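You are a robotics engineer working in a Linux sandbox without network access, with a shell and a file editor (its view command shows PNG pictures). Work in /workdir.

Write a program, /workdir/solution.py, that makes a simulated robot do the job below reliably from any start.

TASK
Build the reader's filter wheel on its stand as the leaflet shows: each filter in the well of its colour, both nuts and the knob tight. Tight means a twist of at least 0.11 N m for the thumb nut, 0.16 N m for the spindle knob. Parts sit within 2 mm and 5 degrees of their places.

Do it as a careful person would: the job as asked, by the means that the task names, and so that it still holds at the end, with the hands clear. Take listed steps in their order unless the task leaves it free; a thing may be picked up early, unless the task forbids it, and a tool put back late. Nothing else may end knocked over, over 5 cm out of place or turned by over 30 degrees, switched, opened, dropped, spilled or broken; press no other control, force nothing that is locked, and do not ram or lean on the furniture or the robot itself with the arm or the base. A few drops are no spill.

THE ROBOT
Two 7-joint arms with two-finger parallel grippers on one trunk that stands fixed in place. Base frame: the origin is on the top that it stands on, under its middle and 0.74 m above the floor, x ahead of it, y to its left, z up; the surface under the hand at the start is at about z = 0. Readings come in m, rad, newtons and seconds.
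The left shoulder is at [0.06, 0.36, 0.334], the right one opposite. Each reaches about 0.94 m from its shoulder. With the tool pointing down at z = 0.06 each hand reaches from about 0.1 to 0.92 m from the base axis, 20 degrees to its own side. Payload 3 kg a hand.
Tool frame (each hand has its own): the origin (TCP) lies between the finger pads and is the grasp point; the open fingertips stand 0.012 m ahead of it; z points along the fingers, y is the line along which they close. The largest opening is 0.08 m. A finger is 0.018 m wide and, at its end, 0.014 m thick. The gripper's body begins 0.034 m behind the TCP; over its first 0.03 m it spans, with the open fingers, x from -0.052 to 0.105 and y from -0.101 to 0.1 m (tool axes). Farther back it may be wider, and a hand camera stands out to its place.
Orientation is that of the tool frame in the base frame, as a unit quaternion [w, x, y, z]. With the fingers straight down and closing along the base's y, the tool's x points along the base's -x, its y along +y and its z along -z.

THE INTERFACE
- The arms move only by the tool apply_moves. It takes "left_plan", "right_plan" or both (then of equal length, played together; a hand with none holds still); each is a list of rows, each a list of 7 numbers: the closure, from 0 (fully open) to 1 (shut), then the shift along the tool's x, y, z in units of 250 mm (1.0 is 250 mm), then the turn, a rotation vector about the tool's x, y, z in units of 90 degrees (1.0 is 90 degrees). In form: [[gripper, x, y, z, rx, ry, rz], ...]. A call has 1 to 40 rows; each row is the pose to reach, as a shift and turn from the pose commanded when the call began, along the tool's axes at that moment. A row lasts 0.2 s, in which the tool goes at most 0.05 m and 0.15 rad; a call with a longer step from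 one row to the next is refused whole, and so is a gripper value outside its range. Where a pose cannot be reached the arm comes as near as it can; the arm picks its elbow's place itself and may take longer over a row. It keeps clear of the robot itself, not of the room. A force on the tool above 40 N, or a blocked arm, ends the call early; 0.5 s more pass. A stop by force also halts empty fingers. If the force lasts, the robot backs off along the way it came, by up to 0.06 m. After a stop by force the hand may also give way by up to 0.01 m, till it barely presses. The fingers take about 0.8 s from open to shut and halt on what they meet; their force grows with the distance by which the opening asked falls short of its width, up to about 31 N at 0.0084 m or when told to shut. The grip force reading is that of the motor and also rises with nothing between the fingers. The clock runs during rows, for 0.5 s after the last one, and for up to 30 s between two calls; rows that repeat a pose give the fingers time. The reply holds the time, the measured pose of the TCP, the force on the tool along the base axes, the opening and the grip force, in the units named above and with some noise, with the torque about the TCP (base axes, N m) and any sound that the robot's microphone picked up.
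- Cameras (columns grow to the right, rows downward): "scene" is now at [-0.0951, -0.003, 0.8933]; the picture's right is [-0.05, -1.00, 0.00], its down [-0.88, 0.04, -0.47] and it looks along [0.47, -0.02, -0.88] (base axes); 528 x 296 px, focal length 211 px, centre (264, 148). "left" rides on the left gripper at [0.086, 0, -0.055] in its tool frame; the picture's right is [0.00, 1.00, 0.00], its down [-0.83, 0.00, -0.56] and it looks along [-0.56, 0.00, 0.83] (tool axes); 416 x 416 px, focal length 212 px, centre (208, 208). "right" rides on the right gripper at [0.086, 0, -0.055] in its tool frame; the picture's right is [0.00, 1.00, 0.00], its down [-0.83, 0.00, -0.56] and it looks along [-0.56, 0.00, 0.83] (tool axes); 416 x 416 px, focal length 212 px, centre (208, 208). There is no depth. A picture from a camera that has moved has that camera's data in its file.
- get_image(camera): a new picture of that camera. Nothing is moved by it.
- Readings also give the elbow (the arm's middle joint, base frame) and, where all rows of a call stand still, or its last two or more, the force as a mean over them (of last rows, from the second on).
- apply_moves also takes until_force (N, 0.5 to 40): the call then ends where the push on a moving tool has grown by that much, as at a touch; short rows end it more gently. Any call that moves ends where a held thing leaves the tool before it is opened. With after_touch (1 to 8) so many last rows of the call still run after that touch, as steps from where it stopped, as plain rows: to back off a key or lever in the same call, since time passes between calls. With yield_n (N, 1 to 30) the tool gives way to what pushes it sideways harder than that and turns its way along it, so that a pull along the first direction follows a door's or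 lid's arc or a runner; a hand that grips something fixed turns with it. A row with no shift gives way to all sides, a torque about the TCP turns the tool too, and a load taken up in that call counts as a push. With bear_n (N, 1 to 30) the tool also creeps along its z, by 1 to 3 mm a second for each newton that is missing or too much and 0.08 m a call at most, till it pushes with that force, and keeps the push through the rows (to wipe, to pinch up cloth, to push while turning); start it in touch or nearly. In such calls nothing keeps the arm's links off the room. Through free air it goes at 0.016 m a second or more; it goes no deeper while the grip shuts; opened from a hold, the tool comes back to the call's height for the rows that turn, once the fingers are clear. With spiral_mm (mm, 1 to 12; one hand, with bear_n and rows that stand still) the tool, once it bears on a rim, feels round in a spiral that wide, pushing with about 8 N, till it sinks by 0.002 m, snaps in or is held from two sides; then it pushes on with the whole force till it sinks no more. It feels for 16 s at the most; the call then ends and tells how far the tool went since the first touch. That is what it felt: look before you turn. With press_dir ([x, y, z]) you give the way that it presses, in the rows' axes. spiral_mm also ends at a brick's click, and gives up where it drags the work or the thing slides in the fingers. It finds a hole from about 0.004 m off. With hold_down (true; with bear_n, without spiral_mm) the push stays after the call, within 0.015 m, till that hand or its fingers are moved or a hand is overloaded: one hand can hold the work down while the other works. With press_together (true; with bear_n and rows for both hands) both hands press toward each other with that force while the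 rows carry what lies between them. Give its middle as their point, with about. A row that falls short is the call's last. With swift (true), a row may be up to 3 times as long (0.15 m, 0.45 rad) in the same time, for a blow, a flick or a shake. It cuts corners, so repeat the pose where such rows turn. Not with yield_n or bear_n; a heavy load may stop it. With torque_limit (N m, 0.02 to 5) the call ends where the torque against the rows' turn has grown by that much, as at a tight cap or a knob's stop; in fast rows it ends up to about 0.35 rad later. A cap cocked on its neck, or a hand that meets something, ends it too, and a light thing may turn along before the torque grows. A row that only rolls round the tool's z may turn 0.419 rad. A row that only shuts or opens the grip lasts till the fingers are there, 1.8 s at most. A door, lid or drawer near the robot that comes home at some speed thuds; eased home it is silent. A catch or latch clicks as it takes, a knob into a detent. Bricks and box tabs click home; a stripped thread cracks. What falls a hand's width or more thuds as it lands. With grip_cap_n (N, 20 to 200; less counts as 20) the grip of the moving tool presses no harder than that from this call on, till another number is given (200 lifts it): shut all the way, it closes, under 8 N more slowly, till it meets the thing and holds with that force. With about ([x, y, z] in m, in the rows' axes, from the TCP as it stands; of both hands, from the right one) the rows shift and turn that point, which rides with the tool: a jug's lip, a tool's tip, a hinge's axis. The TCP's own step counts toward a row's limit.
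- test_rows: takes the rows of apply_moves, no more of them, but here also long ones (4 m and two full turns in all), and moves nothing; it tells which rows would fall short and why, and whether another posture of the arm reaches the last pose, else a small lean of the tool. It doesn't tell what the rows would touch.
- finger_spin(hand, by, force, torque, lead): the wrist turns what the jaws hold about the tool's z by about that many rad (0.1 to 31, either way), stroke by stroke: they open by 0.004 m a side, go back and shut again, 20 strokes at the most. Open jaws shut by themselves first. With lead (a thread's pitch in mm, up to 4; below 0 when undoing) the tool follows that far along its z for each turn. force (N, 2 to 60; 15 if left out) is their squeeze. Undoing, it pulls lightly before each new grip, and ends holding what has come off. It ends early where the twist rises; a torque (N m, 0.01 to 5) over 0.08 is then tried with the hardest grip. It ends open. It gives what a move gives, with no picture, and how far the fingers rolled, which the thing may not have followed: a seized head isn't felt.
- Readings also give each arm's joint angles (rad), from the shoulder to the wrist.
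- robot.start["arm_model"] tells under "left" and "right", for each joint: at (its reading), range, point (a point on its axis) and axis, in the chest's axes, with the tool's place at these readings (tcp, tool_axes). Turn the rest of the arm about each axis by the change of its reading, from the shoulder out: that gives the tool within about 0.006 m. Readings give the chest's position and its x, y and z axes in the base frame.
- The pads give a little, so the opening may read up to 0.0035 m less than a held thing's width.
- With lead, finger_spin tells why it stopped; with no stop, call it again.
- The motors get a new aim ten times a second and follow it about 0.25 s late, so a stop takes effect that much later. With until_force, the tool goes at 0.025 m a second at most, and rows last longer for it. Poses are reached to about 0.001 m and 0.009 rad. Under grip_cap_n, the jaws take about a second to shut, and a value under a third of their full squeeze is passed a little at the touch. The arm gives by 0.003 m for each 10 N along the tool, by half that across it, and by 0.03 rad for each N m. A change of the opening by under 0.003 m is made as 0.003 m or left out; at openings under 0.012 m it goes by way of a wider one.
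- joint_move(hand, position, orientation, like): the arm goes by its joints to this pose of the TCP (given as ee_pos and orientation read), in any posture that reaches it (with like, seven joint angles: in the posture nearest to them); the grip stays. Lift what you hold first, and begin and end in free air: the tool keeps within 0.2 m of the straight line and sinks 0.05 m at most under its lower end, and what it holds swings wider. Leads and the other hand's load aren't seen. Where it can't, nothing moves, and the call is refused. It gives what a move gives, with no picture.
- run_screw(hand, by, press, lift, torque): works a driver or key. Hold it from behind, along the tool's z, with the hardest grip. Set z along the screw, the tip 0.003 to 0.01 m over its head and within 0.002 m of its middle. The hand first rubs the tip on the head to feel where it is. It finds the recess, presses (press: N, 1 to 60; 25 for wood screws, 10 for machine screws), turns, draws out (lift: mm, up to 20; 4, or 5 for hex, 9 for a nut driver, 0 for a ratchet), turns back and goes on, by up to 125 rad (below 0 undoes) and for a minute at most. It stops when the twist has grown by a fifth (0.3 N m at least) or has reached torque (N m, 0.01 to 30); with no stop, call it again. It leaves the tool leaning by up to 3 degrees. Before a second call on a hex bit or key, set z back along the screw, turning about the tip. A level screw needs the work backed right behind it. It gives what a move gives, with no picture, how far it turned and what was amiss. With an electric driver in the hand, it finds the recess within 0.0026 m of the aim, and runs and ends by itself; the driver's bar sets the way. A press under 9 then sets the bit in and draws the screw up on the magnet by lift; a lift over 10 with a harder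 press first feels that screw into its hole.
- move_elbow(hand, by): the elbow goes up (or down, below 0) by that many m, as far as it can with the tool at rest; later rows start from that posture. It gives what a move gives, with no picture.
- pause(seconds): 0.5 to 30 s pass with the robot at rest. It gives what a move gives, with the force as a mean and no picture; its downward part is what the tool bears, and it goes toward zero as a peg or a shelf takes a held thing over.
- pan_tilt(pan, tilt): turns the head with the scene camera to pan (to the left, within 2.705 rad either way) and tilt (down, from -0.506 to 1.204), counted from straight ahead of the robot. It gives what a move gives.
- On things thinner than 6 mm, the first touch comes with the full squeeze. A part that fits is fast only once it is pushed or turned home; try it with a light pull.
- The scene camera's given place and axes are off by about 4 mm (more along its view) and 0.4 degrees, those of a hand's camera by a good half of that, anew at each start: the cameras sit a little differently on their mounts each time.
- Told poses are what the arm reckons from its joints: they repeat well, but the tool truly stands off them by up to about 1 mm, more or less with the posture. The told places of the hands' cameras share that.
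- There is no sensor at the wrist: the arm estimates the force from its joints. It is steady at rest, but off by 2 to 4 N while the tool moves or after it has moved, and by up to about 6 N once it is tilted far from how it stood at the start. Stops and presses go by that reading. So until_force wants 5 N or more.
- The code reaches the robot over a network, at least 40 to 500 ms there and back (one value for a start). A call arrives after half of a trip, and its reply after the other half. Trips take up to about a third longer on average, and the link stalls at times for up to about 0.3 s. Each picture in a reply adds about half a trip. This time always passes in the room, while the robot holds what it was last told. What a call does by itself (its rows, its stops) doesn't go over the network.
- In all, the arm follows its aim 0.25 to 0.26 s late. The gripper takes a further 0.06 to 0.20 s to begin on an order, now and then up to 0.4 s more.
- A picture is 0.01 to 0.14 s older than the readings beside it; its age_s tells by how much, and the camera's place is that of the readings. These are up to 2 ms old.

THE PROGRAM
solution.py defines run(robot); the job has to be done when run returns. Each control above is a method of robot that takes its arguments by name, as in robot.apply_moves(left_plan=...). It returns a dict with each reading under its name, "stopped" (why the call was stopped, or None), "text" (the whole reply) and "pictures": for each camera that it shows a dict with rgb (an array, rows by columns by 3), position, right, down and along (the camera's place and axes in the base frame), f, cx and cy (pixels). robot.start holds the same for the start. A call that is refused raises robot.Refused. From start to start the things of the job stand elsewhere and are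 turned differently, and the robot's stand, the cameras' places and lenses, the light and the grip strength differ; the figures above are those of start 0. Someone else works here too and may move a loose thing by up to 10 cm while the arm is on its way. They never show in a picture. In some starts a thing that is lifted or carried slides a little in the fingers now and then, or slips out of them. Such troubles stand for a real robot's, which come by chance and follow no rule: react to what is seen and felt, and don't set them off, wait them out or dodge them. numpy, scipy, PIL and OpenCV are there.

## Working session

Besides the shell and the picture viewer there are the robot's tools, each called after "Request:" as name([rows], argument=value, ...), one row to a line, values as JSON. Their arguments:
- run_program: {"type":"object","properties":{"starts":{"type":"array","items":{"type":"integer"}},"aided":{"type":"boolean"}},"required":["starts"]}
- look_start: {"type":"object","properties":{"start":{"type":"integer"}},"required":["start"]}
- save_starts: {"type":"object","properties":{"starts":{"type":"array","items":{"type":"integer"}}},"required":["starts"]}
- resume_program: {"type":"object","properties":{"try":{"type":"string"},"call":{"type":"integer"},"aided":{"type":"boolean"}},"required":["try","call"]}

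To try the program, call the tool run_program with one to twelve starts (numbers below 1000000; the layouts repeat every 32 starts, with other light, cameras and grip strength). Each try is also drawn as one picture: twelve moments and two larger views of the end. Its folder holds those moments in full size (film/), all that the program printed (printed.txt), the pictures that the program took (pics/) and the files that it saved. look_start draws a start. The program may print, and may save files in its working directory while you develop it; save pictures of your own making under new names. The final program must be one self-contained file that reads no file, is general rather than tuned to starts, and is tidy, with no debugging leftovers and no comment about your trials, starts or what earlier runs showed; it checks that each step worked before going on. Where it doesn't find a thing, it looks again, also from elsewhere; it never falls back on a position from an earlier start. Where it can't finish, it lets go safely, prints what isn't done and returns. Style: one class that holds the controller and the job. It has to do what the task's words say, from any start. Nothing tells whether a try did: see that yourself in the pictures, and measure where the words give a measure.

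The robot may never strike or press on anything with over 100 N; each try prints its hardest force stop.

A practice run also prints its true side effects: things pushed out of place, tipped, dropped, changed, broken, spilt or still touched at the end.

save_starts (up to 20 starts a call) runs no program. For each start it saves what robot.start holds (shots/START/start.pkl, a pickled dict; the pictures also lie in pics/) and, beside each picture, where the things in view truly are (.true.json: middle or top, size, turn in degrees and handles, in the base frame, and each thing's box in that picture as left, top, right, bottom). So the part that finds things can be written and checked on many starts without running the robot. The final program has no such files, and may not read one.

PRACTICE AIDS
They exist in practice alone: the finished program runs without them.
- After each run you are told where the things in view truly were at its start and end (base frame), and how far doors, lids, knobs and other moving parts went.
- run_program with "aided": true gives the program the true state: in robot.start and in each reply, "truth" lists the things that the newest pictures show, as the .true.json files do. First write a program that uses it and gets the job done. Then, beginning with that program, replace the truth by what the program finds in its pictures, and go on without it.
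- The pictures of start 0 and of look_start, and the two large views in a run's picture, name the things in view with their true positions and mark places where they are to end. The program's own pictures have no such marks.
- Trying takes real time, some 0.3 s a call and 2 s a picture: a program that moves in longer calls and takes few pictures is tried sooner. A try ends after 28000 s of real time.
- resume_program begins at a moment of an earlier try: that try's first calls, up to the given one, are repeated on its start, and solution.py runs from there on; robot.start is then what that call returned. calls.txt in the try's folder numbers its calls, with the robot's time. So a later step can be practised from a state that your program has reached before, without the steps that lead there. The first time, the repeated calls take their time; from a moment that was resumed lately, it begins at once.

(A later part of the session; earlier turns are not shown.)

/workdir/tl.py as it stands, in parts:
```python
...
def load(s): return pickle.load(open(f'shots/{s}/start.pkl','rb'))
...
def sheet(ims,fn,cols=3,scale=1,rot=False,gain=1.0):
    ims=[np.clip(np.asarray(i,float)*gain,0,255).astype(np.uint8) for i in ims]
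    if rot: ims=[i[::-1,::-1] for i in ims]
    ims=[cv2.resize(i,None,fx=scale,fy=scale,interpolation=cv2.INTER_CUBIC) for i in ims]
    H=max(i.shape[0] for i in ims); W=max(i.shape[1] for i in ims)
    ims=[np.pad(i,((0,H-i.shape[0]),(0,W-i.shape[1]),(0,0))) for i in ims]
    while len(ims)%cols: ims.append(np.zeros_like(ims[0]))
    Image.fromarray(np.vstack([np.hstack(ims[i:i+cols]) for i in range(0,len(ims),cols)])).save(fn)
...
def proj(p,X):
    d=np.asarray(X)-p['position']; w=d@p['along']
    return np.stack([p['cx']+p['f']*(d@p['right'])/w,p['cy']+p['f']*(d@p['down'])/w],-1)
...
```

```bash
cd /workdir; cat $(ls -d runs/* | tail -1)/printed.txt | cut -c1-420
```

```text
jm left [0.48 0.36 0.32] 0 dt 1.4 err [-0.4  0.5  0.3] [-0.006  0.002 -0.002] dq [ 0.005  0.    -0.009 -0.002  0.003  0.003 -0.007] None
t: 1.4
left_ee_pos: [0.4796, 0.3605, 0.3203]
left_orientation: [-0.001, 0.001, 1.0, -0.003]
left_force: [-0.5, 2.4, 0.2]
left_wrist_torque: [-0.24, -0.06, -0.03]
left_grip_width: 0.0799
left_gripper_force: 0.0
left_joint angles: [0.005, -0.372, -0.009, 2.494, 0.003, 1.021, -0.007]
left_elbow: [0.0219, 0.3611, 0.6579]
right_ee_pos: [0.4757, -0.2945, 0.3101]
right_orientation: [0.0, -0.001, 1.0, 0.0]
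right_force: [-0.7, 0.2, 0.6]
right_wrist_torque: [0.07, -0.13, -0.01]
right_grip_width: 0.0799
right_gripper_force: 0.0
right_joint angles: [0.096, -0.358, 0.058, 2.51, 0.024, 0.991, 0.134]
right_elbow: [0.0261, -0.358, 0.6593]
chest position: [0.0001, -0.0002, 0.3342]
chest axes: [[1.0, 0.0002, 0.0], [-0.0002, 1.0, 0.0], [0.0, 0.0, 1.0]]
head pan, tilt: [-0.045, 1.08]
jm right [ 0.45 -0.3   0.2 ] 0 dt 1.3 err [0.  0.2 0.4] [0.    0.    0.002] dq [-0.012 -0.001  0.012 -0.     0.003  0.001 -0.005] None
test right [0.244, -0.454, 0.012] 0 every row is in reach ['stopped', 'text', 'every row is in reach', 'truth']
test right [0.244, -0.454, 0.012] 1.57 every row is in reach ['stopped', 'text', 'every row is in reach', 'truth']
test right [0.2, -0.339, 0.012] 0 right hand would fall short: row 1 (row 1: joint 4 at its end (1 is at the shoulder); short by 0.144 m and 0.0 rad; no clear posture reaches the last pose from here) ['stopped', 'text', 'right hand would fall short', 'truth']
test right [0.2, -0.339, 0.012] 1.57 right hand would fall short: row 1 (row 1: joint 4 at its end (1 is at the shoulder); short by 0.144 m and 0.716 rad; no clear posture reaches the last pose from here) ['stopped', 'text', 'right hand would fall short', 'truth']
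test right [0.08, -0.05, 0.012] 0 right hand would fall short: row 1 (row 1: the arm would meet the robot's body; short by 0.076 m and 0.0 rad; another posture of the arm reaches the last pose) ['stopped', 'text', 'right hand would fall short', 'truth']
test right [0.08, -0.05, 0.012] 1.57 right hand would fall short: row 1 (row 1: the arm would meet the robot's body; short by 0.076 m and 0.244 rad; no clear posture reaches the last pose from here) ['stopped', 'text', 'right hand would fall short', 'truth']
test right [0.08, 0.03, 0.012] 0 right hand would fall short: row 1 (row 1: the arm would meet the robot's body; short by 0.074 m and 0.0 rad; no clear posture reaches the last pose from here; it does with the tool turned by [-0.262, 0.0, 0.0] rad about the base axes) ['stopped', 'text', 'right hand would fall short', 'truth']
test right [0.08, 0.03, 0.012] 1.57 right hand would fall short: row 1 (row 1: the arm would meet the robot's body; short by 0.077 m and 0.227 rad; no clear posture reaches the last pose from here) ['stopped', 'text', 'right hand would fall short', 'truth']
test right [0.016, -0.122, 0.012] 0 right hand would fall short: row 1 (row 1: joint 4 at its end (1 is at the shoulder); short by 0.311 m and 0.0 rad; no clear posture reaches the last pose from here; it does with the tool turned by [0.192, 0.192, 0.0] rad about the base axes) ['stopped', 'text', 'right hand would fall short', 'truth']
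test right [0.016, -0.122, 0.012] 1.57 right hand would fall short: row 1 (row 1: joint 4 at its end (1 is at the shoulder); short by 0.311 m and 0.96 rad; another posture of the arm reaches the last pose) ['stopped', 'text', 'right hand would fall short', 'truth']
jm right [ 0.335 -0.05   0.125] 0 dt 3.2 err [-0.1 -0.2  0. ] [-0.002  0.     0.002] dq [-0.101 -0.     0.099  0.    -0.012  0.002  0.008] None
jm right [ 0.335 -0.05   0.125] -1.0 dt 2.3 err [ 0.2  0.2 -0.3] [-0.004 -0.003 -0.002] dq [-0.088  0.002  0.087 -0.001 -0.014  0.001  0.014] None
jm right [ 0.335 -0.05   0.125] 0.8 dt 3.5 err [ 0.   0.  -0.2] [0.    0.004 0.001] dq [-0.161 -0.     0.159 -0.001 -0.005  0.002 -0.   ] None
jm right [ 0.335 -0.05   0.125] 1.57 dt 2.0 err [-0.3  0.3 -0.5] [-0.001 -0.004  0.006] dq [-0.191  0.002  0.188  0.    -0.026 -0.003  0.016] None
jm right [ 0.335 -0.05   0.125] 2.4 dt 2.1 err [-0.2  0.   0.2] [ 0.001 -0.003  0.003] dq [-0.225 -0.001  0.222  0.002 -0.019 -0.003  0.012] None
jm right [ 0.335 -0.05   0.125] 3.14 dt 2.0 err [ 0.2  0.1 -0.3] [ 0.004 -0.002  0.004] dq [-0.253  0.002  0.25   0.    -0.017 -0.005  0.009] None
jm right [ 0.335 -0.05   0.125] 4.0 dt 2.2 err [ 0.2 -0.4 -0.3] [-0.002 -0.001  0.004] dq [-0.288  0.002  0.283 -0.001 -0.028  0.002  0.019] None
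jm right [ 0.285 -0.05   0.125] 3.14 dt 2.3 err [-0.5  -0.28  0.  ] [-0.004 -0.004 -0.   ] dq [-0.008 -0.002  0.009  0.002 -0.01   0.002  0.01 ] None
jm right [ 0.335 -0.     0.125] 1.57 dt 3.1 err [ 0.06 -0.3   0.1 ] [ 0.004 -0.001 -0.002] dq [ 0.011 -0.001 -0.01   0.003  0.003 -0.006 -0.002] None
jm right [ 0.385 -0.05   0.125] 0 dt 3.1 err [ 0.5 -0.3 -0.1] [0.002 0.002 0.   ] dq [ 0.06   0.001 -0.059 -0.     0.019  0.    -0.015] None
jm right [ 0.265 -0.05   0.06 ] 0 dt 1.4 err [-0.4 -0.6 -0.4] [ 0.002 -0.002  0.   ] dq [-0.022  0.     0.016  0.002 -0.017 -0.004  0.011] None
jm right [ 0.265 -0.05   0.15 ] 0 dt 1.5 err [-0.5 -0.3  0.1] [0.002 0.    0.   ] dq [-0.039 -0.002  0.042  0.002  0.017 -0.001 -0.013] None
jm right [ 0.335 -0.12   0.06 ] 1.57 dt 3.3 err [-0.344  0.1    0.1  ] [0.001 0.001 0.004] dq [ 0.01  -0.    -0.007 -0.001  0.019  0.003 -0.019] None
jm right [ 0.335 -0.12   0.15 ] 1.57 dt 1.6 err [0.356 0.2   0.2  ] [0.001 0.001 0.001] dq [ 0.003 -0.001 -0.003 -0.002  0.002  0.003 -0.003] None
jm right [ 0.405 -0.05   0.06 ] 3.14 dt 2.9 err [ 0.3    0.211 -0.4  ] [-0.002  0.002 -0.   ] dq [-0.025  0.     0.021 -0.003 -0.024  0.006  0.017] None
jm right [ 0.405 -0.05   0.15 ] 3.14 dt 1.4 err [ 0.2   -0.389 -0.3  ] [-0.002  0.    -0.002] dq [-0.051  0.     0.049 -0.001 -0.01   0.001  0.008] None
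jm right [0.252 0.15  0.075] 3.14 dt 1.8 err [-0.1    0.184  0.   ] [-0.004  0.002 -0.002] dq [-0.024  0.     0.023 -0.003 -0.021  0.006  0.016] None
jm right [0.255 0.157 0.075] 2.4 dt 2.2 err [-0.126 -0.155  0.3  ] [-0.003 -0.003  0.001] dq [-0.023  0.001  0.022 -0.002 -0.032  0.006  0.023] None
jm right [0.262 0.16  0.075] 1.57 dt 2.1 err [-0.108 -0.1   -0.2  ] [-0.    -0.003  0.001] dq [-0.018  0.001  0.016  0.001 -0.02  -0.002  0.015] None
jm right [0.269 0.157 0.075] 0.8 dt 1.9 err [0.333 0.126 0.   ] [ 0.003 -0.001 -0.005] dq [-0.035 -0.     0.033  0.001 -0.03  -0.002  0.025] None
jm right [0.272 0.15  0.075] 0 dt 2.2 err [0.4 0.3 0.2] [ 0.004 -0.004 -0.004] dq [ 0.026 -0.    -0.024  0.001  0.019 -0.005 -0.009] None
jm right [0.269 0.143 0.075] -0.8 dt 2.1 err [ 0.433 -0.226  0.7  ] [ 0.002 -0.001 -0.003] dq [ 0.006 -0.002 -0.007  0.003  0.009 -0.001 -0.003] None
jm right [0.312 0.15  0.09 ] 0 dt 2.1 err [ 0.3 -0.1  0.3] [-0.002  0.004 -0.002] dq [-0.014 -0.001  0.014 -0.001 -0.005  0.004  0.003] None
jm right [0.262 0.2   0.09 ] 1.57 dt 2.8 err [-0.14  0.1   0.4 ] [-0.001 -0.004 -0.002] dq [-0.023  0.001  0.024 -0.002 -0.027  0.004  0.02 ] None
jm right [0.262 0.1   0.06 ] 1.57 dt 1.6 err [-0.36 -0.   -0.2 ] [ 0.004 -0.001  0.001] dq [-0.03  -0.001  0.026  0.003 -0.03  -0.006  0.022] None
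jm right [0.212 0.15  0.06 ] 0 dt 3.4 err [ 0.2  0.2 -0.6] [-0.002 -0.004  0.   ] dq [ 0.02  -0.001 -0.019 -0.001  0.008 -0.002 -0.004] None
jm right [0.3  0.1  0.17] 0 dt 1.5 err [ 0.4  0.5 -0.2] [-0.002  0.006  0.004] dq [-0.041  0.003  0.04  -0.005 -0.005  0.006 -0.003] None
jm right [ 0.4  -0.3   0.14] 0 dt 2.4 err [-0.1 -0.1  0.1] [ 0.002 -0.004  0.   ] dq [ 0.008 -0.001 -0.01   0.002 -0.002 -0.003  0.   ] None
0.3 0.056 0.1
0.5 0.04 0.0
0.62 0.0301 0.0
0.7 0.0239 0.0
0.76 0.0191 0.1
1.0 0.0 24.1
0 0.0799 0.0
REFUSED right [ 0.244 -0.454  0.06 ] 0 [ 0.368  0.245 -1.181  2.963 -1.92  -0.241  1.128] it found no way there; nothing moved
REFUSED right [ 0.244 -0.454  0.06 ] -0.5 [ 0.368  0.245 -1.181  2.963 -1.92  -0.241  1.628] it found no way there; nothing moved
REFUSED right [ 0.244 -0.454  0.06 ] 1.1 [ 0.368  0.245 -1.181  2.963 -1.92  -0.241  0.028] it found no way there; nothing moved
REFUSED right [ 0.244 -0.454  0.06 ] 2.67 [ 0.368  0.245 -1.181  2.963 -1.92  -0.241 -1.542] it found no way there; nothing moved
jm right [ 0.244 -0.454  0.06 ] 0 dt 4.5 err [-0.1 -0.3 -0.1] [ 0.002 -0.004 -0.002] dq [ 0.013 -0.002 -0.031  0.013  0.052  0.    -0.071] None
test right [0.244, -0.454, 0.012] 0 every row is in reach ['stopped', 'text', 'every row is in reach', 'truth']
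REFUSED right [ 0.244 -0.454  0.06 ] -0.5 [ 0.097  0.204 -0.857  2.877 -2.267 -0.201  2.028] it found no way there; nothing moved
jm right [ 0.244 -0.454  0.06 ] 1.1 dt 2.7 err [0.3 0.1 0.3] [0.002 0.001 0.001] dq [-0.06  -0.002  0.089 -0.027 -0.107 -0.003  0.134] None
test right [0.244, -0.454, 0.012] 1.1 every row is in reach ['stopped', 'text', 'every row is in reach', 'truth']
jm right [ 0.244 -0.454  0.06 ] 2.67 dt 3.5 err [ 0.2  0.2 -0.4] [-0.002  0.     0.001] dq [-0.018 -0.     0.033 -0.011 -0.042  0.002  0.056] None
test right [0.244, -0.454, 0.012] 2.67 every row is in reach ['stopped', 'text', 'every row is in reach', 'truth']
jm right [ 0.4  -0.45  0.2 ] 0 dt 4.2 err [ 0.  -0.2 -0.2] [-0.004 -0.004 -0.002] dq [ 0.009 -0.002 -0.012  0.003 -0.01  -0.006  0.009] None
jm left [0.545 0.355 0.07 ] 0 dt 2.0 err [0.4 0.  0.3] [ 0.002  0.002 -0.004] dq [-0.    -0.002  0.    -0.002 -0.005  0.004  0.002] None
jm left [0.542 0.348 0.07 ] -0.8 dt 2.1 err [ 0.033 -0.026  0.1  ] [ 0.003  0.001 -0.001] dq [-0.011 -0.002  0.01  -0.001 -0.014  0.001  0.011] None
jm left [0.535 0.345 0.07 ] -1.57 dt 2.0 err [ 0.292  0.4   -0.4  ] [ 0.001 -0.001 -0.004] dq [-0.023  0.001  0.019 -0.001 -0.023 -0.     0.014] None
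jm left [0.528 0.348 0.07 ] -2.4 dt 2.2 err [-0.526  0.055  0.1  ] [-0.001  0.002 -0.001] dq [-0.037 -0.002  0.033  0.    -0.026  0.002  0.017] None
jm left [0.542 0.362 0.07 ] 0.8 dt 5.2 err [ 0.033 -0.574  0.2  ] [ 0.002  0.001 -0.005] dq [ 0.012 -0.001 -0.009  0.    -0.     0.001 -0.001] None
jm left [0.535 0.365 0.07 ] 1.57 dt 2.1 err [0.092 0.1   0.3  ] [-0.001  0.001  0.001] dq [-0.012 -0.001  0.01  -0.002 -0.002  0.005  0.001] None
jm left [0.585 0.355 0.09 ] 0 dt 3.1 err [0.1 0.4 0. ] [-0.004  0.002  0.   ] dq [-0.027  0.001  0.024 -0.002 -0.012  0.004  0.006] None
jm left [0.485 0.355 0.05 ] 0 dt 1.6 err [-0.1  0.  -0.4] [-0.004  0.     0.002] dq [-0.028  0.001  0.023 -0.    -0.014  0.001  0.009] None
jm left [0.4  0.25 0.17] 0 dt 1.9 err [-0.6  0.  -0.4] [-0.004  0.     0.002] dq [-0.035 -0.002  0.038  0.002  0.024  0.    -0.016] None
jm left [ 0.335 -0.05   0.125] 0 dt 2.0 err [-0.5  0.   0.2] [-0.004  0.002  0.002] dq [-0.02  -0.001  0.019  0.001 -0.002 -0.002  0.003] None
jm left [ 0.335 -0.05   0.125] 1.0 dt 2.3 err [ 0.1 -0.2  0.5] [ 0.001 -0.002  0.002] dq [-0.062 -0.006  0.058  0.002 -0.032 -0.003  0.026] None
jm left [ 0.335 -0.05   0.125] -0.8 dt 3.3 err [ 0.3 -0.4  0. ] [-0.002  0.001  0.001] dq [-0.008  0.001  0.007  0.     0.002 -0.001 -0.004] None
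jm left [ 0.335 -0.05   0.125] -1.57 dt 2.1 err [-0.2 -0.1  0.1] [ 0.001  0.004 -0.004] dq [-0.06   0.001  0.058 -0.002 -0.019  0.005  0.011] None
jm left [ 0.335 -0.05   0.125] -2.4 dt 2.1 err [0.3 0.2 0. ] [-0.005  0.002 -0.003] dq [-0.088 -0.001  0.084  0.001 -0.026 -0.004  0.013] None
jm left [ 0.335 -0.05   0.125] -3.14 dt 2.0 err [-0.2 -0.5 -0.4] [ 0.002 -0.004 -0.002] dq [-0.057  0.001  0.056  0.    -0.031 -0.001  0.024] None
```

```bash
cd /workdir; python3 -c "
from tl import *
P=pickle.load(open('runs/004_start0/pics.pkl','rb'))
print([(i,p['name']) for i,p in enumerate(P)])
sheet([P[i]['rgb'] for i in (0,3,5,7,10,11,13,19,21,23,24,26,28,29,31,34,36,40,41,42)],'v/b.png',4,1,True,1.6)
"
```

```text
[(0, 'stand'), (1, 'stand'), (2, 'stand'), (3, 'stand'), (4, 'stand'), (5, 'stand'), (6, 'stand'), (7, 'stand'), (8, 'stand'), (9, 'stand'), (10, 'stand'), (11, 'stand'), (12, 'stand'), (13, 'wheel'), (14, 'wheel'), (15, 'wheel'), (16, 'wheel'), (17, 'wheel'), (18, 'wheel'), (19, 'wheel'), (20, 'wheel'), (21, 'wheel'), (22, 'wheel'), (23, 'survey'), (24, 'grip'), (25, 'grip'), (26, 'grip'), (27, 'grip'), (28, 'grip'), (29, 'grip'), (30, 'grip'), (31, 'near'), (32, 'near'), (33, 'near'), (34, 'plate'), (35, 'plate'), (36, 'plate'), (37, 'plate'), (38, 'plate'), (39, 'plate'), (40, 'plate'), (41, 'plate'), (42, 'stand'), (43, 'stand'), (44, 'stand'), (45, 'stand'), (46, 'stand'), (47, 'stand')]
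```

View /workdir/v/b.png

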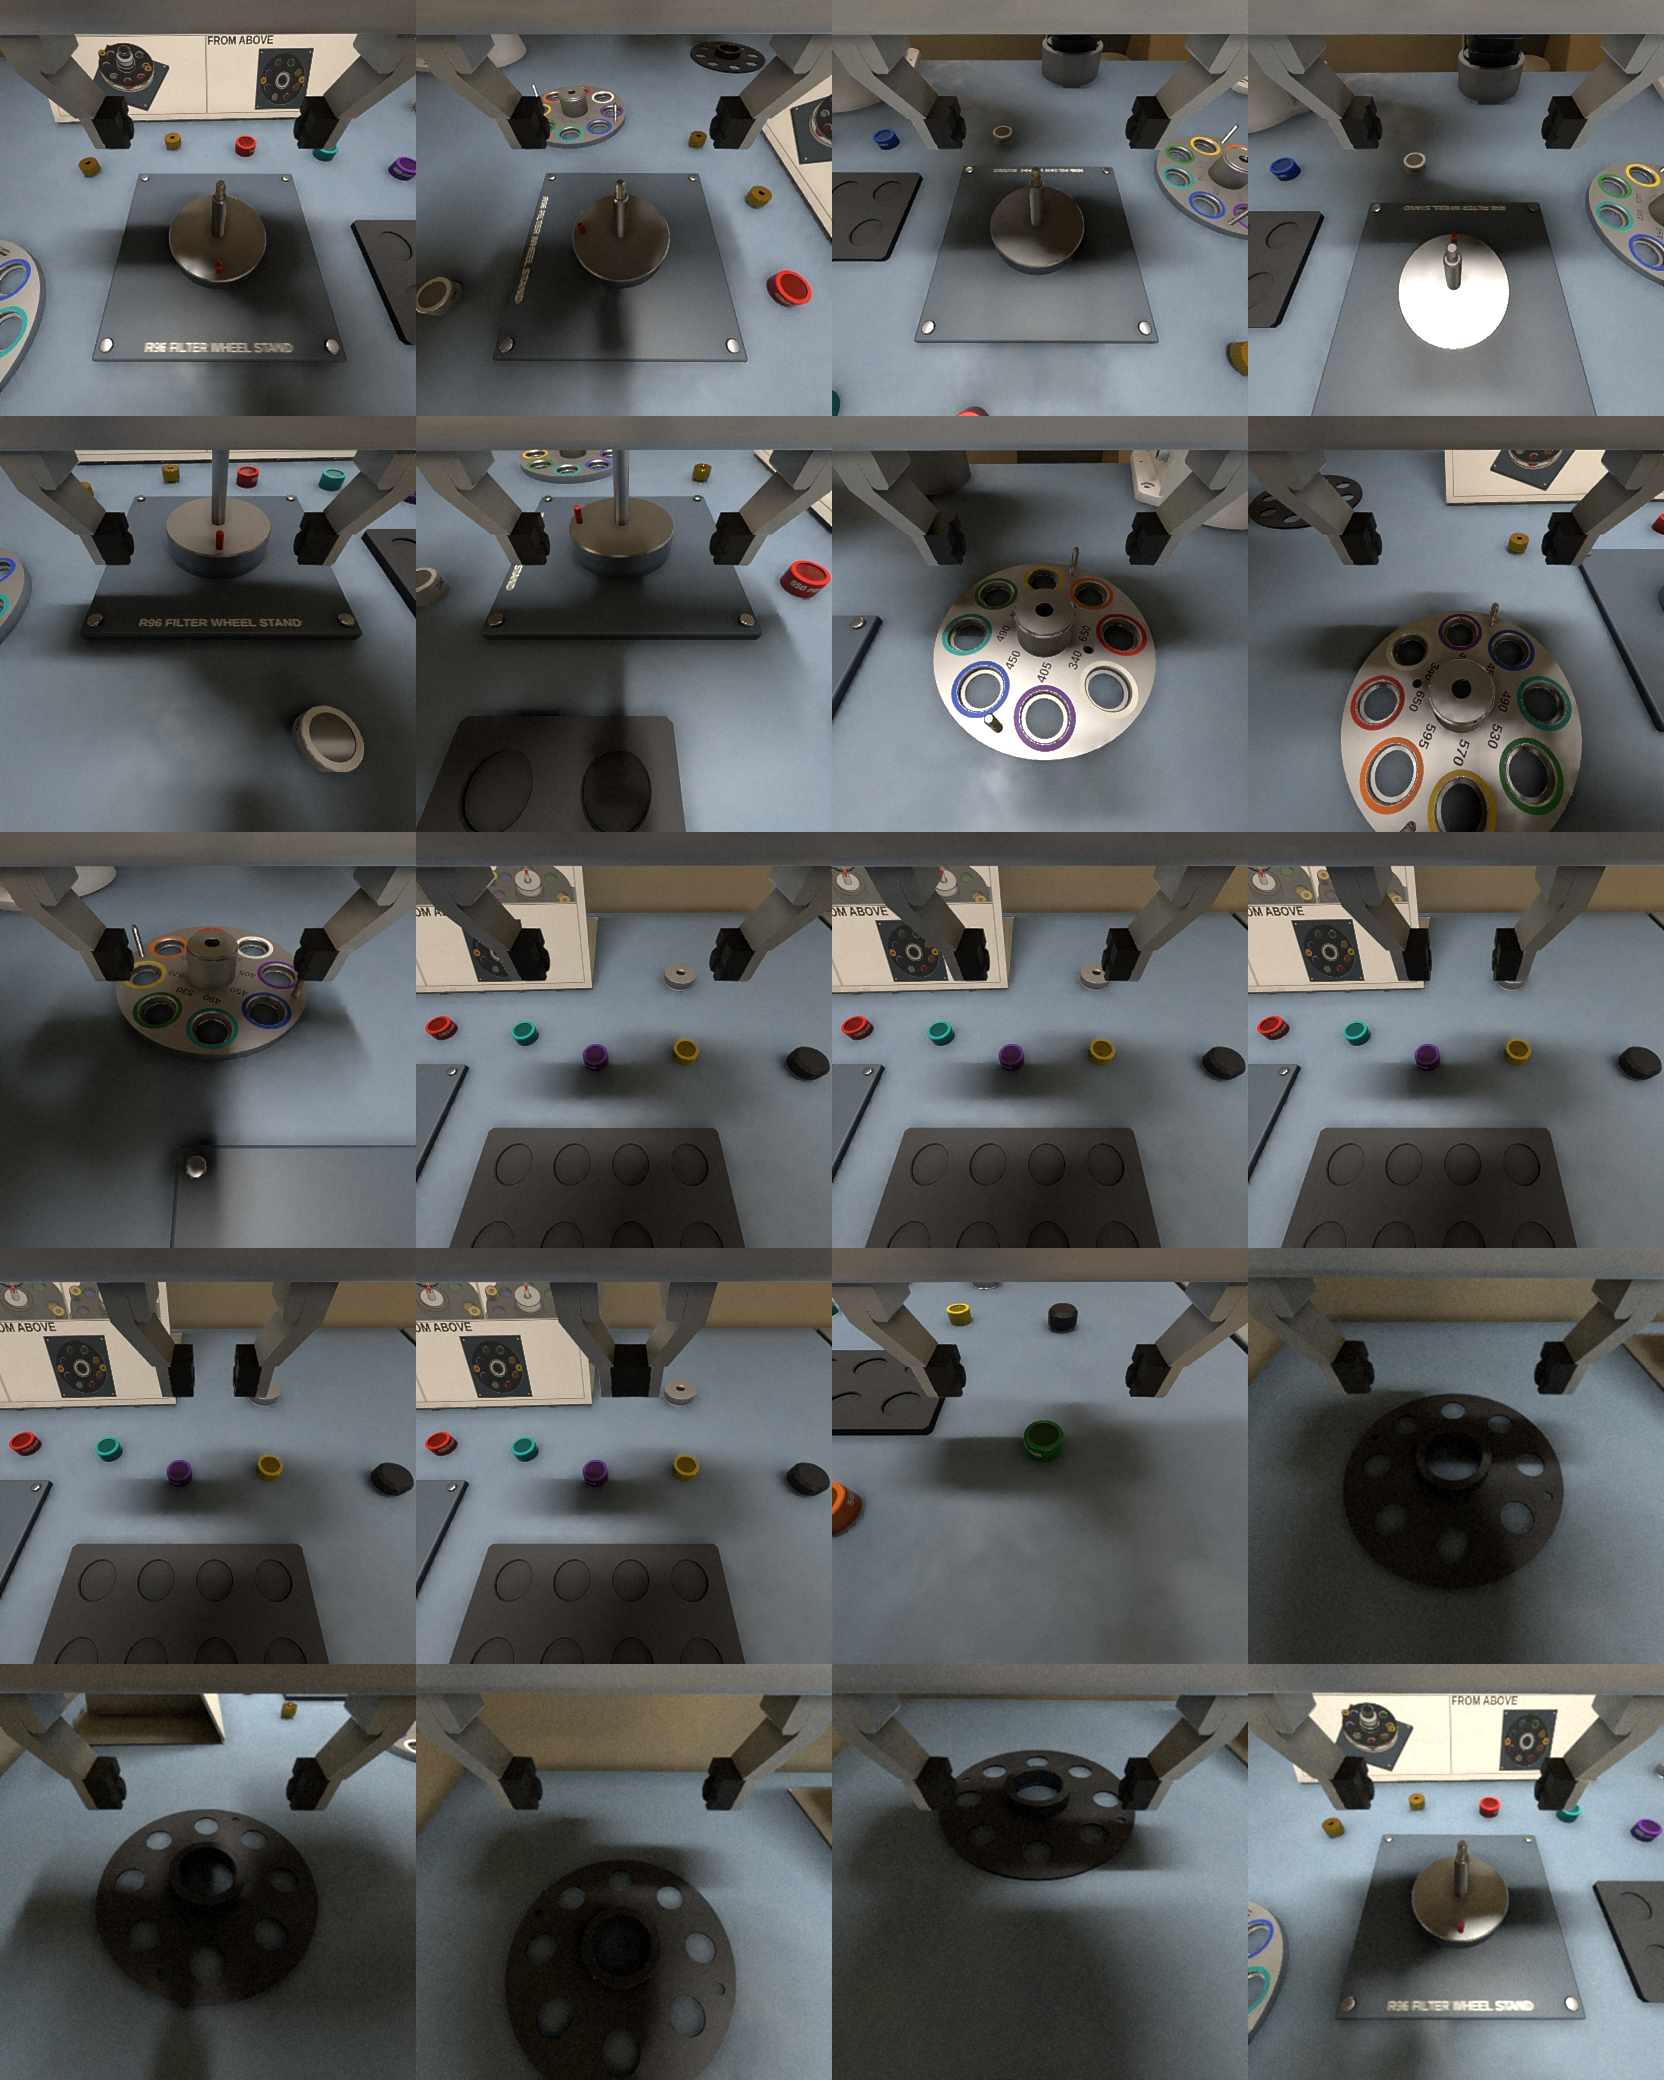

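```bash
cd /workdir; cat > dev/meas.py <<'E'
import sys; sys.path.insert(0,'/workdir')
from tl import *
from scipy.optimize import least_squares
from scipy.spatial.transform import Rotation as Rot
np.set_printoptions(precision=3,suppress=True,linewidth=170)
def corr(p,c):
    A=np.stack([p['right'],p['down'],p['along']],1); q=dict(p)
    q['position']=p['position']+A@c[:3]*1e-3; A=A@Rot.from_rotvec(c[3:6]*1e-3).as_matrix()
    q['right'],q['down'],q['along']=A.T; return q
def circ(c,r,cam,part='all',n=48):
    c=np.array(c,float); v=cam[:2]-c[:2]; a0=np.arctan2(v[1],v[0])
    a={'all':np.linspace(0,2*np.pi,n,endpoint=False),'near':a0+np.linspace(-1.1,1.1,n),'far':a0+np.pi+np.linspace(-1.4,1.4,n)}[part]
    e=np.stack([np.cos(a),np.sin(a),0*a],1); return c+r*e,np.stack([-np.sin(a),np.cos(a),0*a],1)
def sides(c,r,z0,z1,cam,n=8):
    v=cam[:2]-np.array(c[:2]); a0=np.arctan2(v[1],v[0]); d=np.arccos(min(1,r/np.linalg.norm(v)))
    P=np.array([[c[0]+r*np.cos(a),c[1]+r*np.sin(a),z] for a in (a0-d,a0+d) for z in np.linspace(z0,z1,n)])
    return P,np.tile([0,0,1.],(len(P),1))
def line(a,b,n=20):
    a=np.array(a,float);b=np.array(b,float); return a+np.linspace(0.05,0.95,n)[:,None]*(b-a),np.tile((b-a)/np.linalg.norm(b-a),(n,1))
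def edges(p,P,T,reach):
    uv=proj(p,P)-0.5; t=proj(p,P+T*1e-4)-0.5-uv; t/=np.linalg.norm(t,axis=1)[:,None]; n=np.stack([-t[:,1],t[:,0]],1)
    s=np.arange(-reach-1,reach+1.01,0.25); S=0
    for k in (-1,0,1):
        g=(uv[:,None]+n[:,None]*s[None,:,None]+t[:,None]*k).astype(np.float32)
        S=S+cv2.remap(p['f32'],g[...,0],g[...,1],cv2.INTER_CUBIC)/3
    G=np.linalg.norm(S[:,4:]-S[:,:-4],axis=2); s=s[2:-2]
    k=(G*np.exp(-0.5*(s/reach)**2))[:,1:-1].argmax(1)+1; i=np.arange(len(P))
    for _ in range(2): k=np.clip(k+(G[i,k+1]>G[i,k])*1-(G[i,k-1]>G[i,k])*1,1,len(s)-2)
    a,b,c=G[i,k-1],G[i,k],G[i,k+1]; off=s[k]+0.25*np.clip(0.5*(a-c)/np.minimum(a-2*b+c,-1e-6),-1,1)
    ok=(b>4)&(b>=a)&(b>=c)&(uv.min(1)>4)&(uv[:,0]<412)&(uv[:,1]<378)&~((uv[:,1]>262)&(np.abs(uv[:,0]-208)>68))
    return uv+0.5+n*off[:,None],n,ok
def bundle(pics,model,par,free,cal,fitcal,reaches=(6,4,3,2,2,1.5)):
    for p in pics: p['f32']=cv2.GaussianBlur(p['rgb'].astype(np.float32),(0,0),0.6)
    def unpack(x):
        d=dict(par); d.update(zip(free,x)); return d,(x[len(free):] if fitcal else cal)
    x=np.array([par[k] for k in free]+(list(cal) if fitcal else []),float)
    def pts(d,p):
        L=model(d,p['position']*1000); return np.vstack([l[0] for l in L])/1000,np.vstack([l[1] for l in L])
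    for reach in reaches:
        d,c=unpack(x); obs=[edges(corr(p,c),*pts(d,p),reach) for p in pics]
        def res(x):
            d,c=unpack(x); return np.concatenate([((proj(corr(p,c),pts(d,p)[0])-u)*n).sum(1)[ok] for p,(u,n,ok) in zip(pics,obs)])
        r=least_squares(res,x,loss='cauchy',f_scale=max(0.3,reach/5),diff_step=None,max_nfev=8); x=r.x
    d,c=unpack(x); print('n',len(r.fun),'med',np.median(abs(r.fun)).round(3),{k:round(float(d[k]),2) for k in free},np.array(c))
    return d,np.array(c)
def draw(p,c,L,sc=4,box=None,gain=1.6):
    im=cv2.resize(np.clip(p['rgb']*gain,0,255).astype(np.uint8),None,fx=sc,fy=sc,interpolation=cv2.INTER_CUBIC); U=[]
    for P,T in L:
        uv=proj(corr(p,c),P/1000)*sc-0.5; U.append(uv)
        for u in uv: cv2.circle(im,(int(round(u[0])),int(round(u[1]))),1,(0,255,0),-1)
    U=np.vstack(U); a=np.maximum(U.min(0)-30,0).astype(int); b=(U.max(0)+30).astype(int)
    return im[a[1]:b[1],a[0]:b[0]][::-1,::-1]
E
cat > dev/m1.py <<'E'
from meas import *
P=pickle.load(open('runs/004_start0/pics.pkl','rb'))
def wheel(d,cam):
    L=[circ([d['x'],d['y'],d['z']],d['R'],cam,'far',80)]
    for k in range(8):
        a=np.radians(d['a']+22.5+45*k); c=[d['x']+d['rw']*np.cos(a),d['y']+d['rw']*np.sin(a),d['z']]
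        L.append(circ(c,d['ro'],cam,n=32))
        if d['more']: L.append(circ(c,d['ri'],cam,n=32))
    if d['more']:
        L+= [circ([d['x'],d['y'],d['zh']],d['rh'],cam,'far',30),circ([d['x'],d['y'],d['zh']],d['rb'],cam,'all',24),sides([d['x'],d['y']],d['rs'],12,28,cam)]
    return L
par=dict(x=262,y=150,z=8,a=157,R=72,rw=52,ro=16.3,ri=13.5,zh=34,rh=17,rb=5.5,rs=17,more=0)
W=P[13:23]
d,c=bundle(W,wheel,par,['x','y','a'],np.zeros(6),True,(8,6,4,3))
d,c=bundle(W,wheel,d,['x','y','a','R','rw','ro'],c,True,(3,2,2))
d['more']=1
d,c=bundle(W,wheel,d,['x','y','a','R','rw','ro','ri','zh','rh','rb','rs'],c,True,(3,2,2,1.5))
for p in W: bundle([p],wheel,d,['x','y','a','z'],c,False,(2,1.5))
pickle.dump((d,c),open('dev/w.pkl','wb'))
sheet([draw(W[i],c,wheel(d,W[i]['position']*1000)) for i in (0,4,8,9)],'v/a.png',2)
E
PYTHONPATH=dev python3 dev/m1.py
```

```text
Traceback (most recent call last):
  File "/workdir/dev/m1.py", line 1, in <module>
    from meas import *
  File "/workdir/dev/meas.py", line 2, in <module>
    from tl import *
  File "/workdir/tl.py", line 1, in <module>
    import pickle,json,numpy as np,cv2
ModuleNotFoundError: No module named 'cv2'
```

View /workdir/v/a.png

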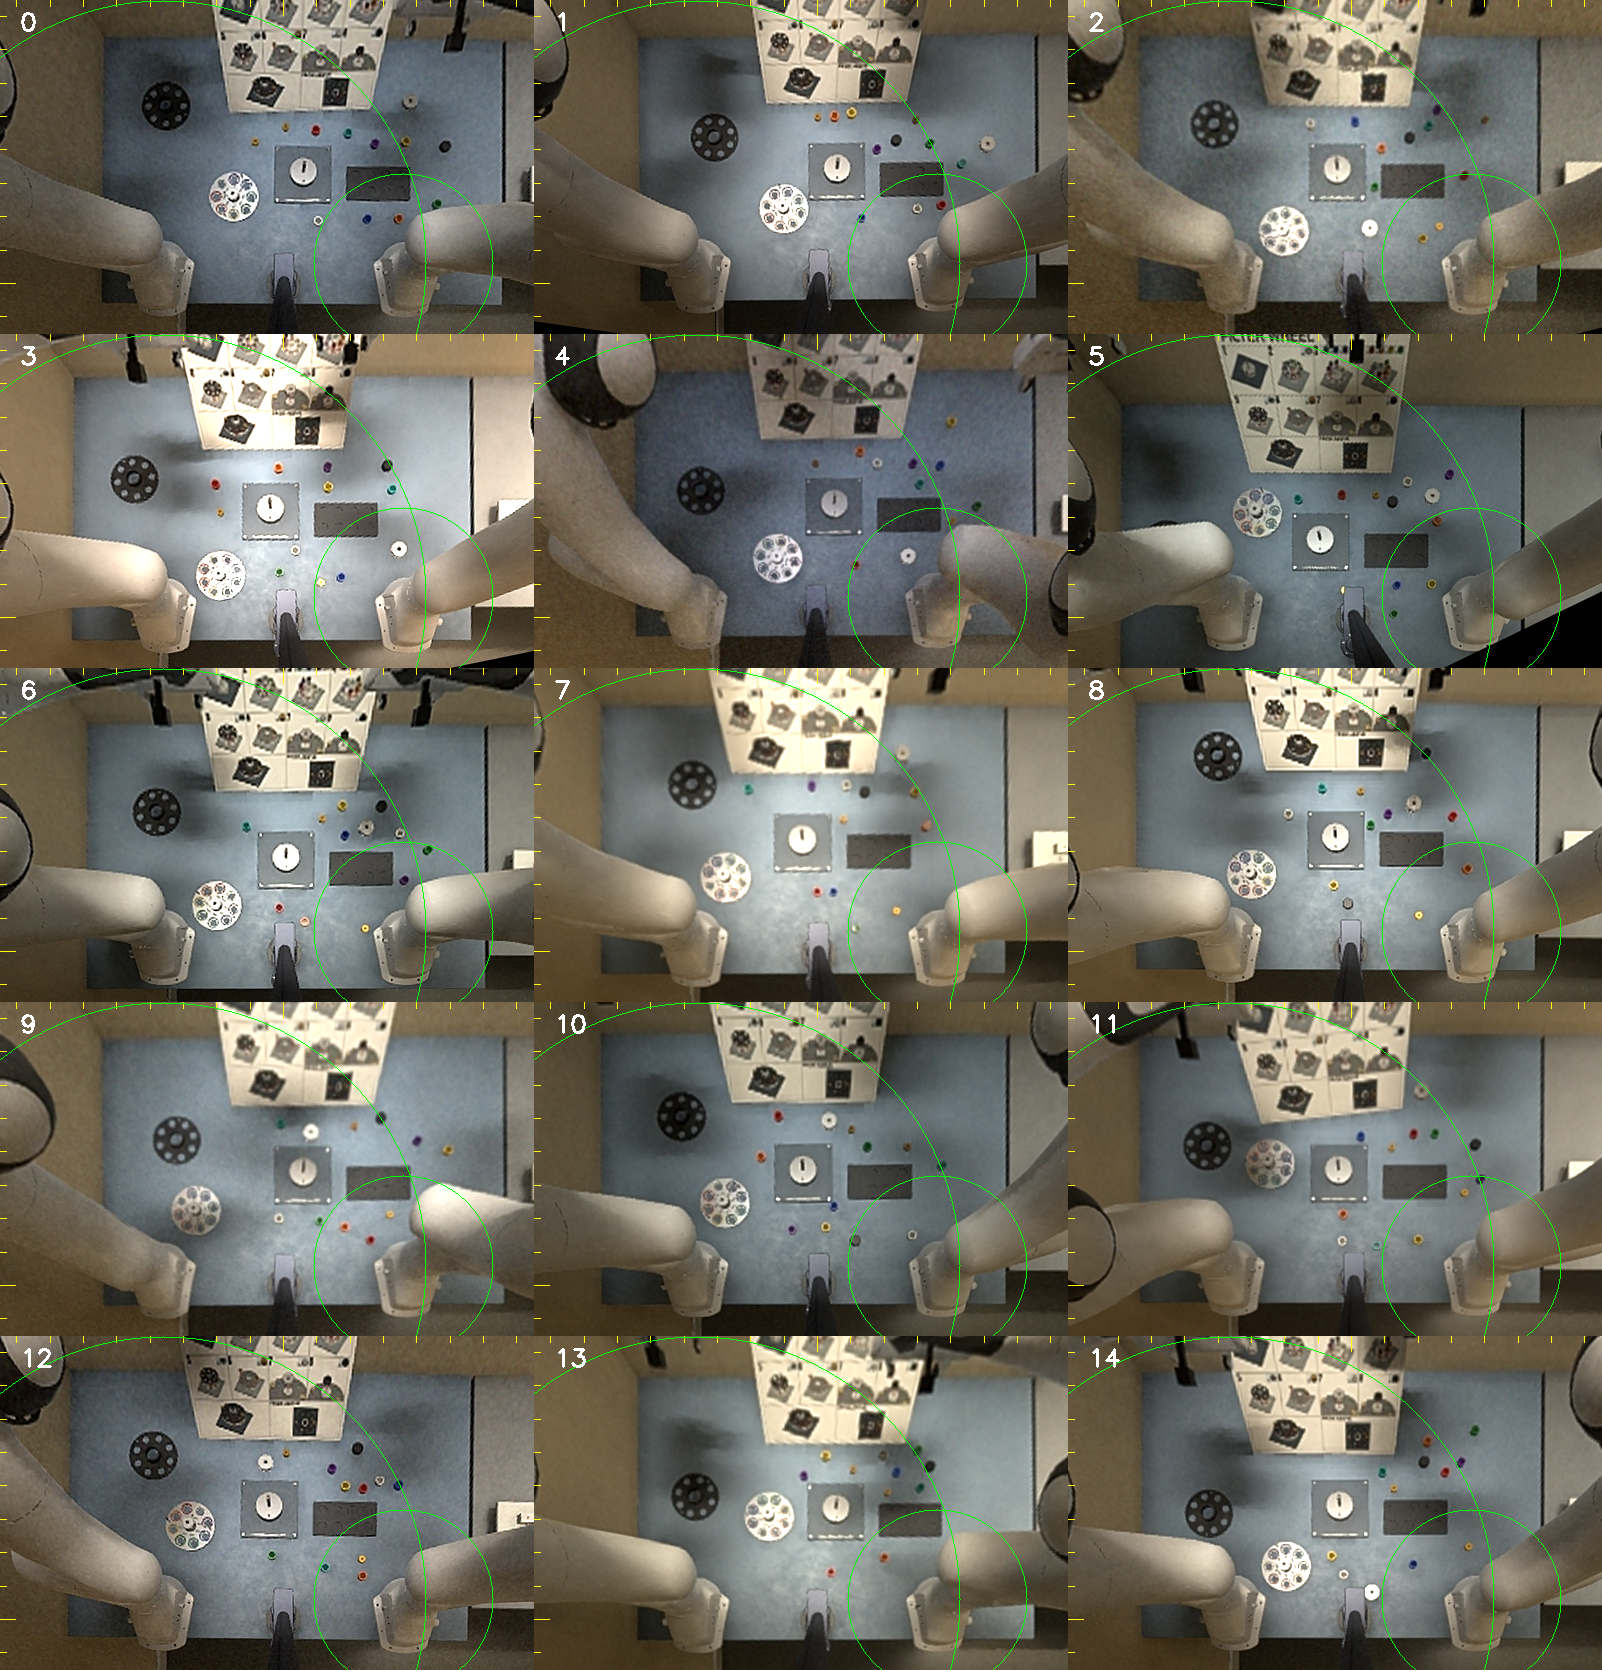

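```bash
cd /workdir; time python3 dev/m1.py
```

```text
n 3038 med 0.4 {'x': 261.23, 'y': 149.67, 'a': 157.2} [ 2.565 -0.12   0.052 -7.211  2.366  0.955]
n 3087 med 0.143 {'x': 261.24, 'y': 149.66, 'a': 157.16, 'R': 72.03, 'rw': 52.09, 'ro': 16.69} [ 2.613  0.109 -0.628 -5.198  2.192  0.793]
n 6118 med 0.264 {'x': 261.26, 'y': 149.64, 'a': 157.17, 'R': 72.21, 'rw': 52.1, 'ro': 16.71, 'ri': 12.6, 'zh': 33.85, 'rh': 16.95, 'rb': 5.14, 'rs': 18.01} [ 2.554  0.333 -0.827 -4.58   2.485  0.942]
n 624 med 0.2 {'x': 261.05, 'y': 149.73, 'a': 157.14, 'z': 8.05} [ 2.554  0.333 -0.827 -4.58   2.485  0.942]
n 633 med 0.22 {'x': 261.34, 'y': 149.43, 'a': 157.18, 'z': 7.99} [ 2.554  0.333 -0.827 -4.58   2.485  0.942]
n 620 med 0.218 {'x': 261.34, 'y': 149.63, 'a': 157.2, 'z': 7.98} [ 2.554  0.333 -0.827 -4.58   2.485  0.942]
n 628 med 0.205 {'x': 261.22, 'y': 149.75, 'a': 157.18, 'z': 8.0} [ 2.554  0.333 -0.827 -4.58   2.485  0.942]
n 632 med 0.21 {'x': 261.31, 'y': 149.46, 'a': 157.15, 'z': 8.04} [ 2.554  0.333 -0.827 -4.58   2.485  0.942]
n 630 med 0.2 {'x': 261.25, 'y': 149.75, 'a': 157.18, 'z': 7.99} [ 2.554  0.333 -0.827 -4.58   2.485  0.942]
n 621 med 0.19 {'x': 261.29, 'y': 149.69, 'a': 157.15, 'z': 7.81} [ 2.554  0.333 -0.827 -4.58   2.485  0.942]
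n 624 med 0.187 {'x': 261.29, 'y': 149.63, 'a': 157.17, 'z': 8.13} [ 2.554  0.333 -0.827 -4.58   2.485  0.942]
n 540 med 0.287 {'x': 261.15, 'y': 149.8, 'a': 157.17, 'z': 8.07} [ 2.554  0.333 -0.827 -4.58   2.485  0.942]
n 543 med 0.26 {'x': 261.32, 'y': 149.6, 'a': 157.2, 'z': 7.88} [ 2.554  0.333 -0.827 -4.58   2.485  0.942]
real	0m8.061s
user	0m12.238s
sys	0m0.212s
```

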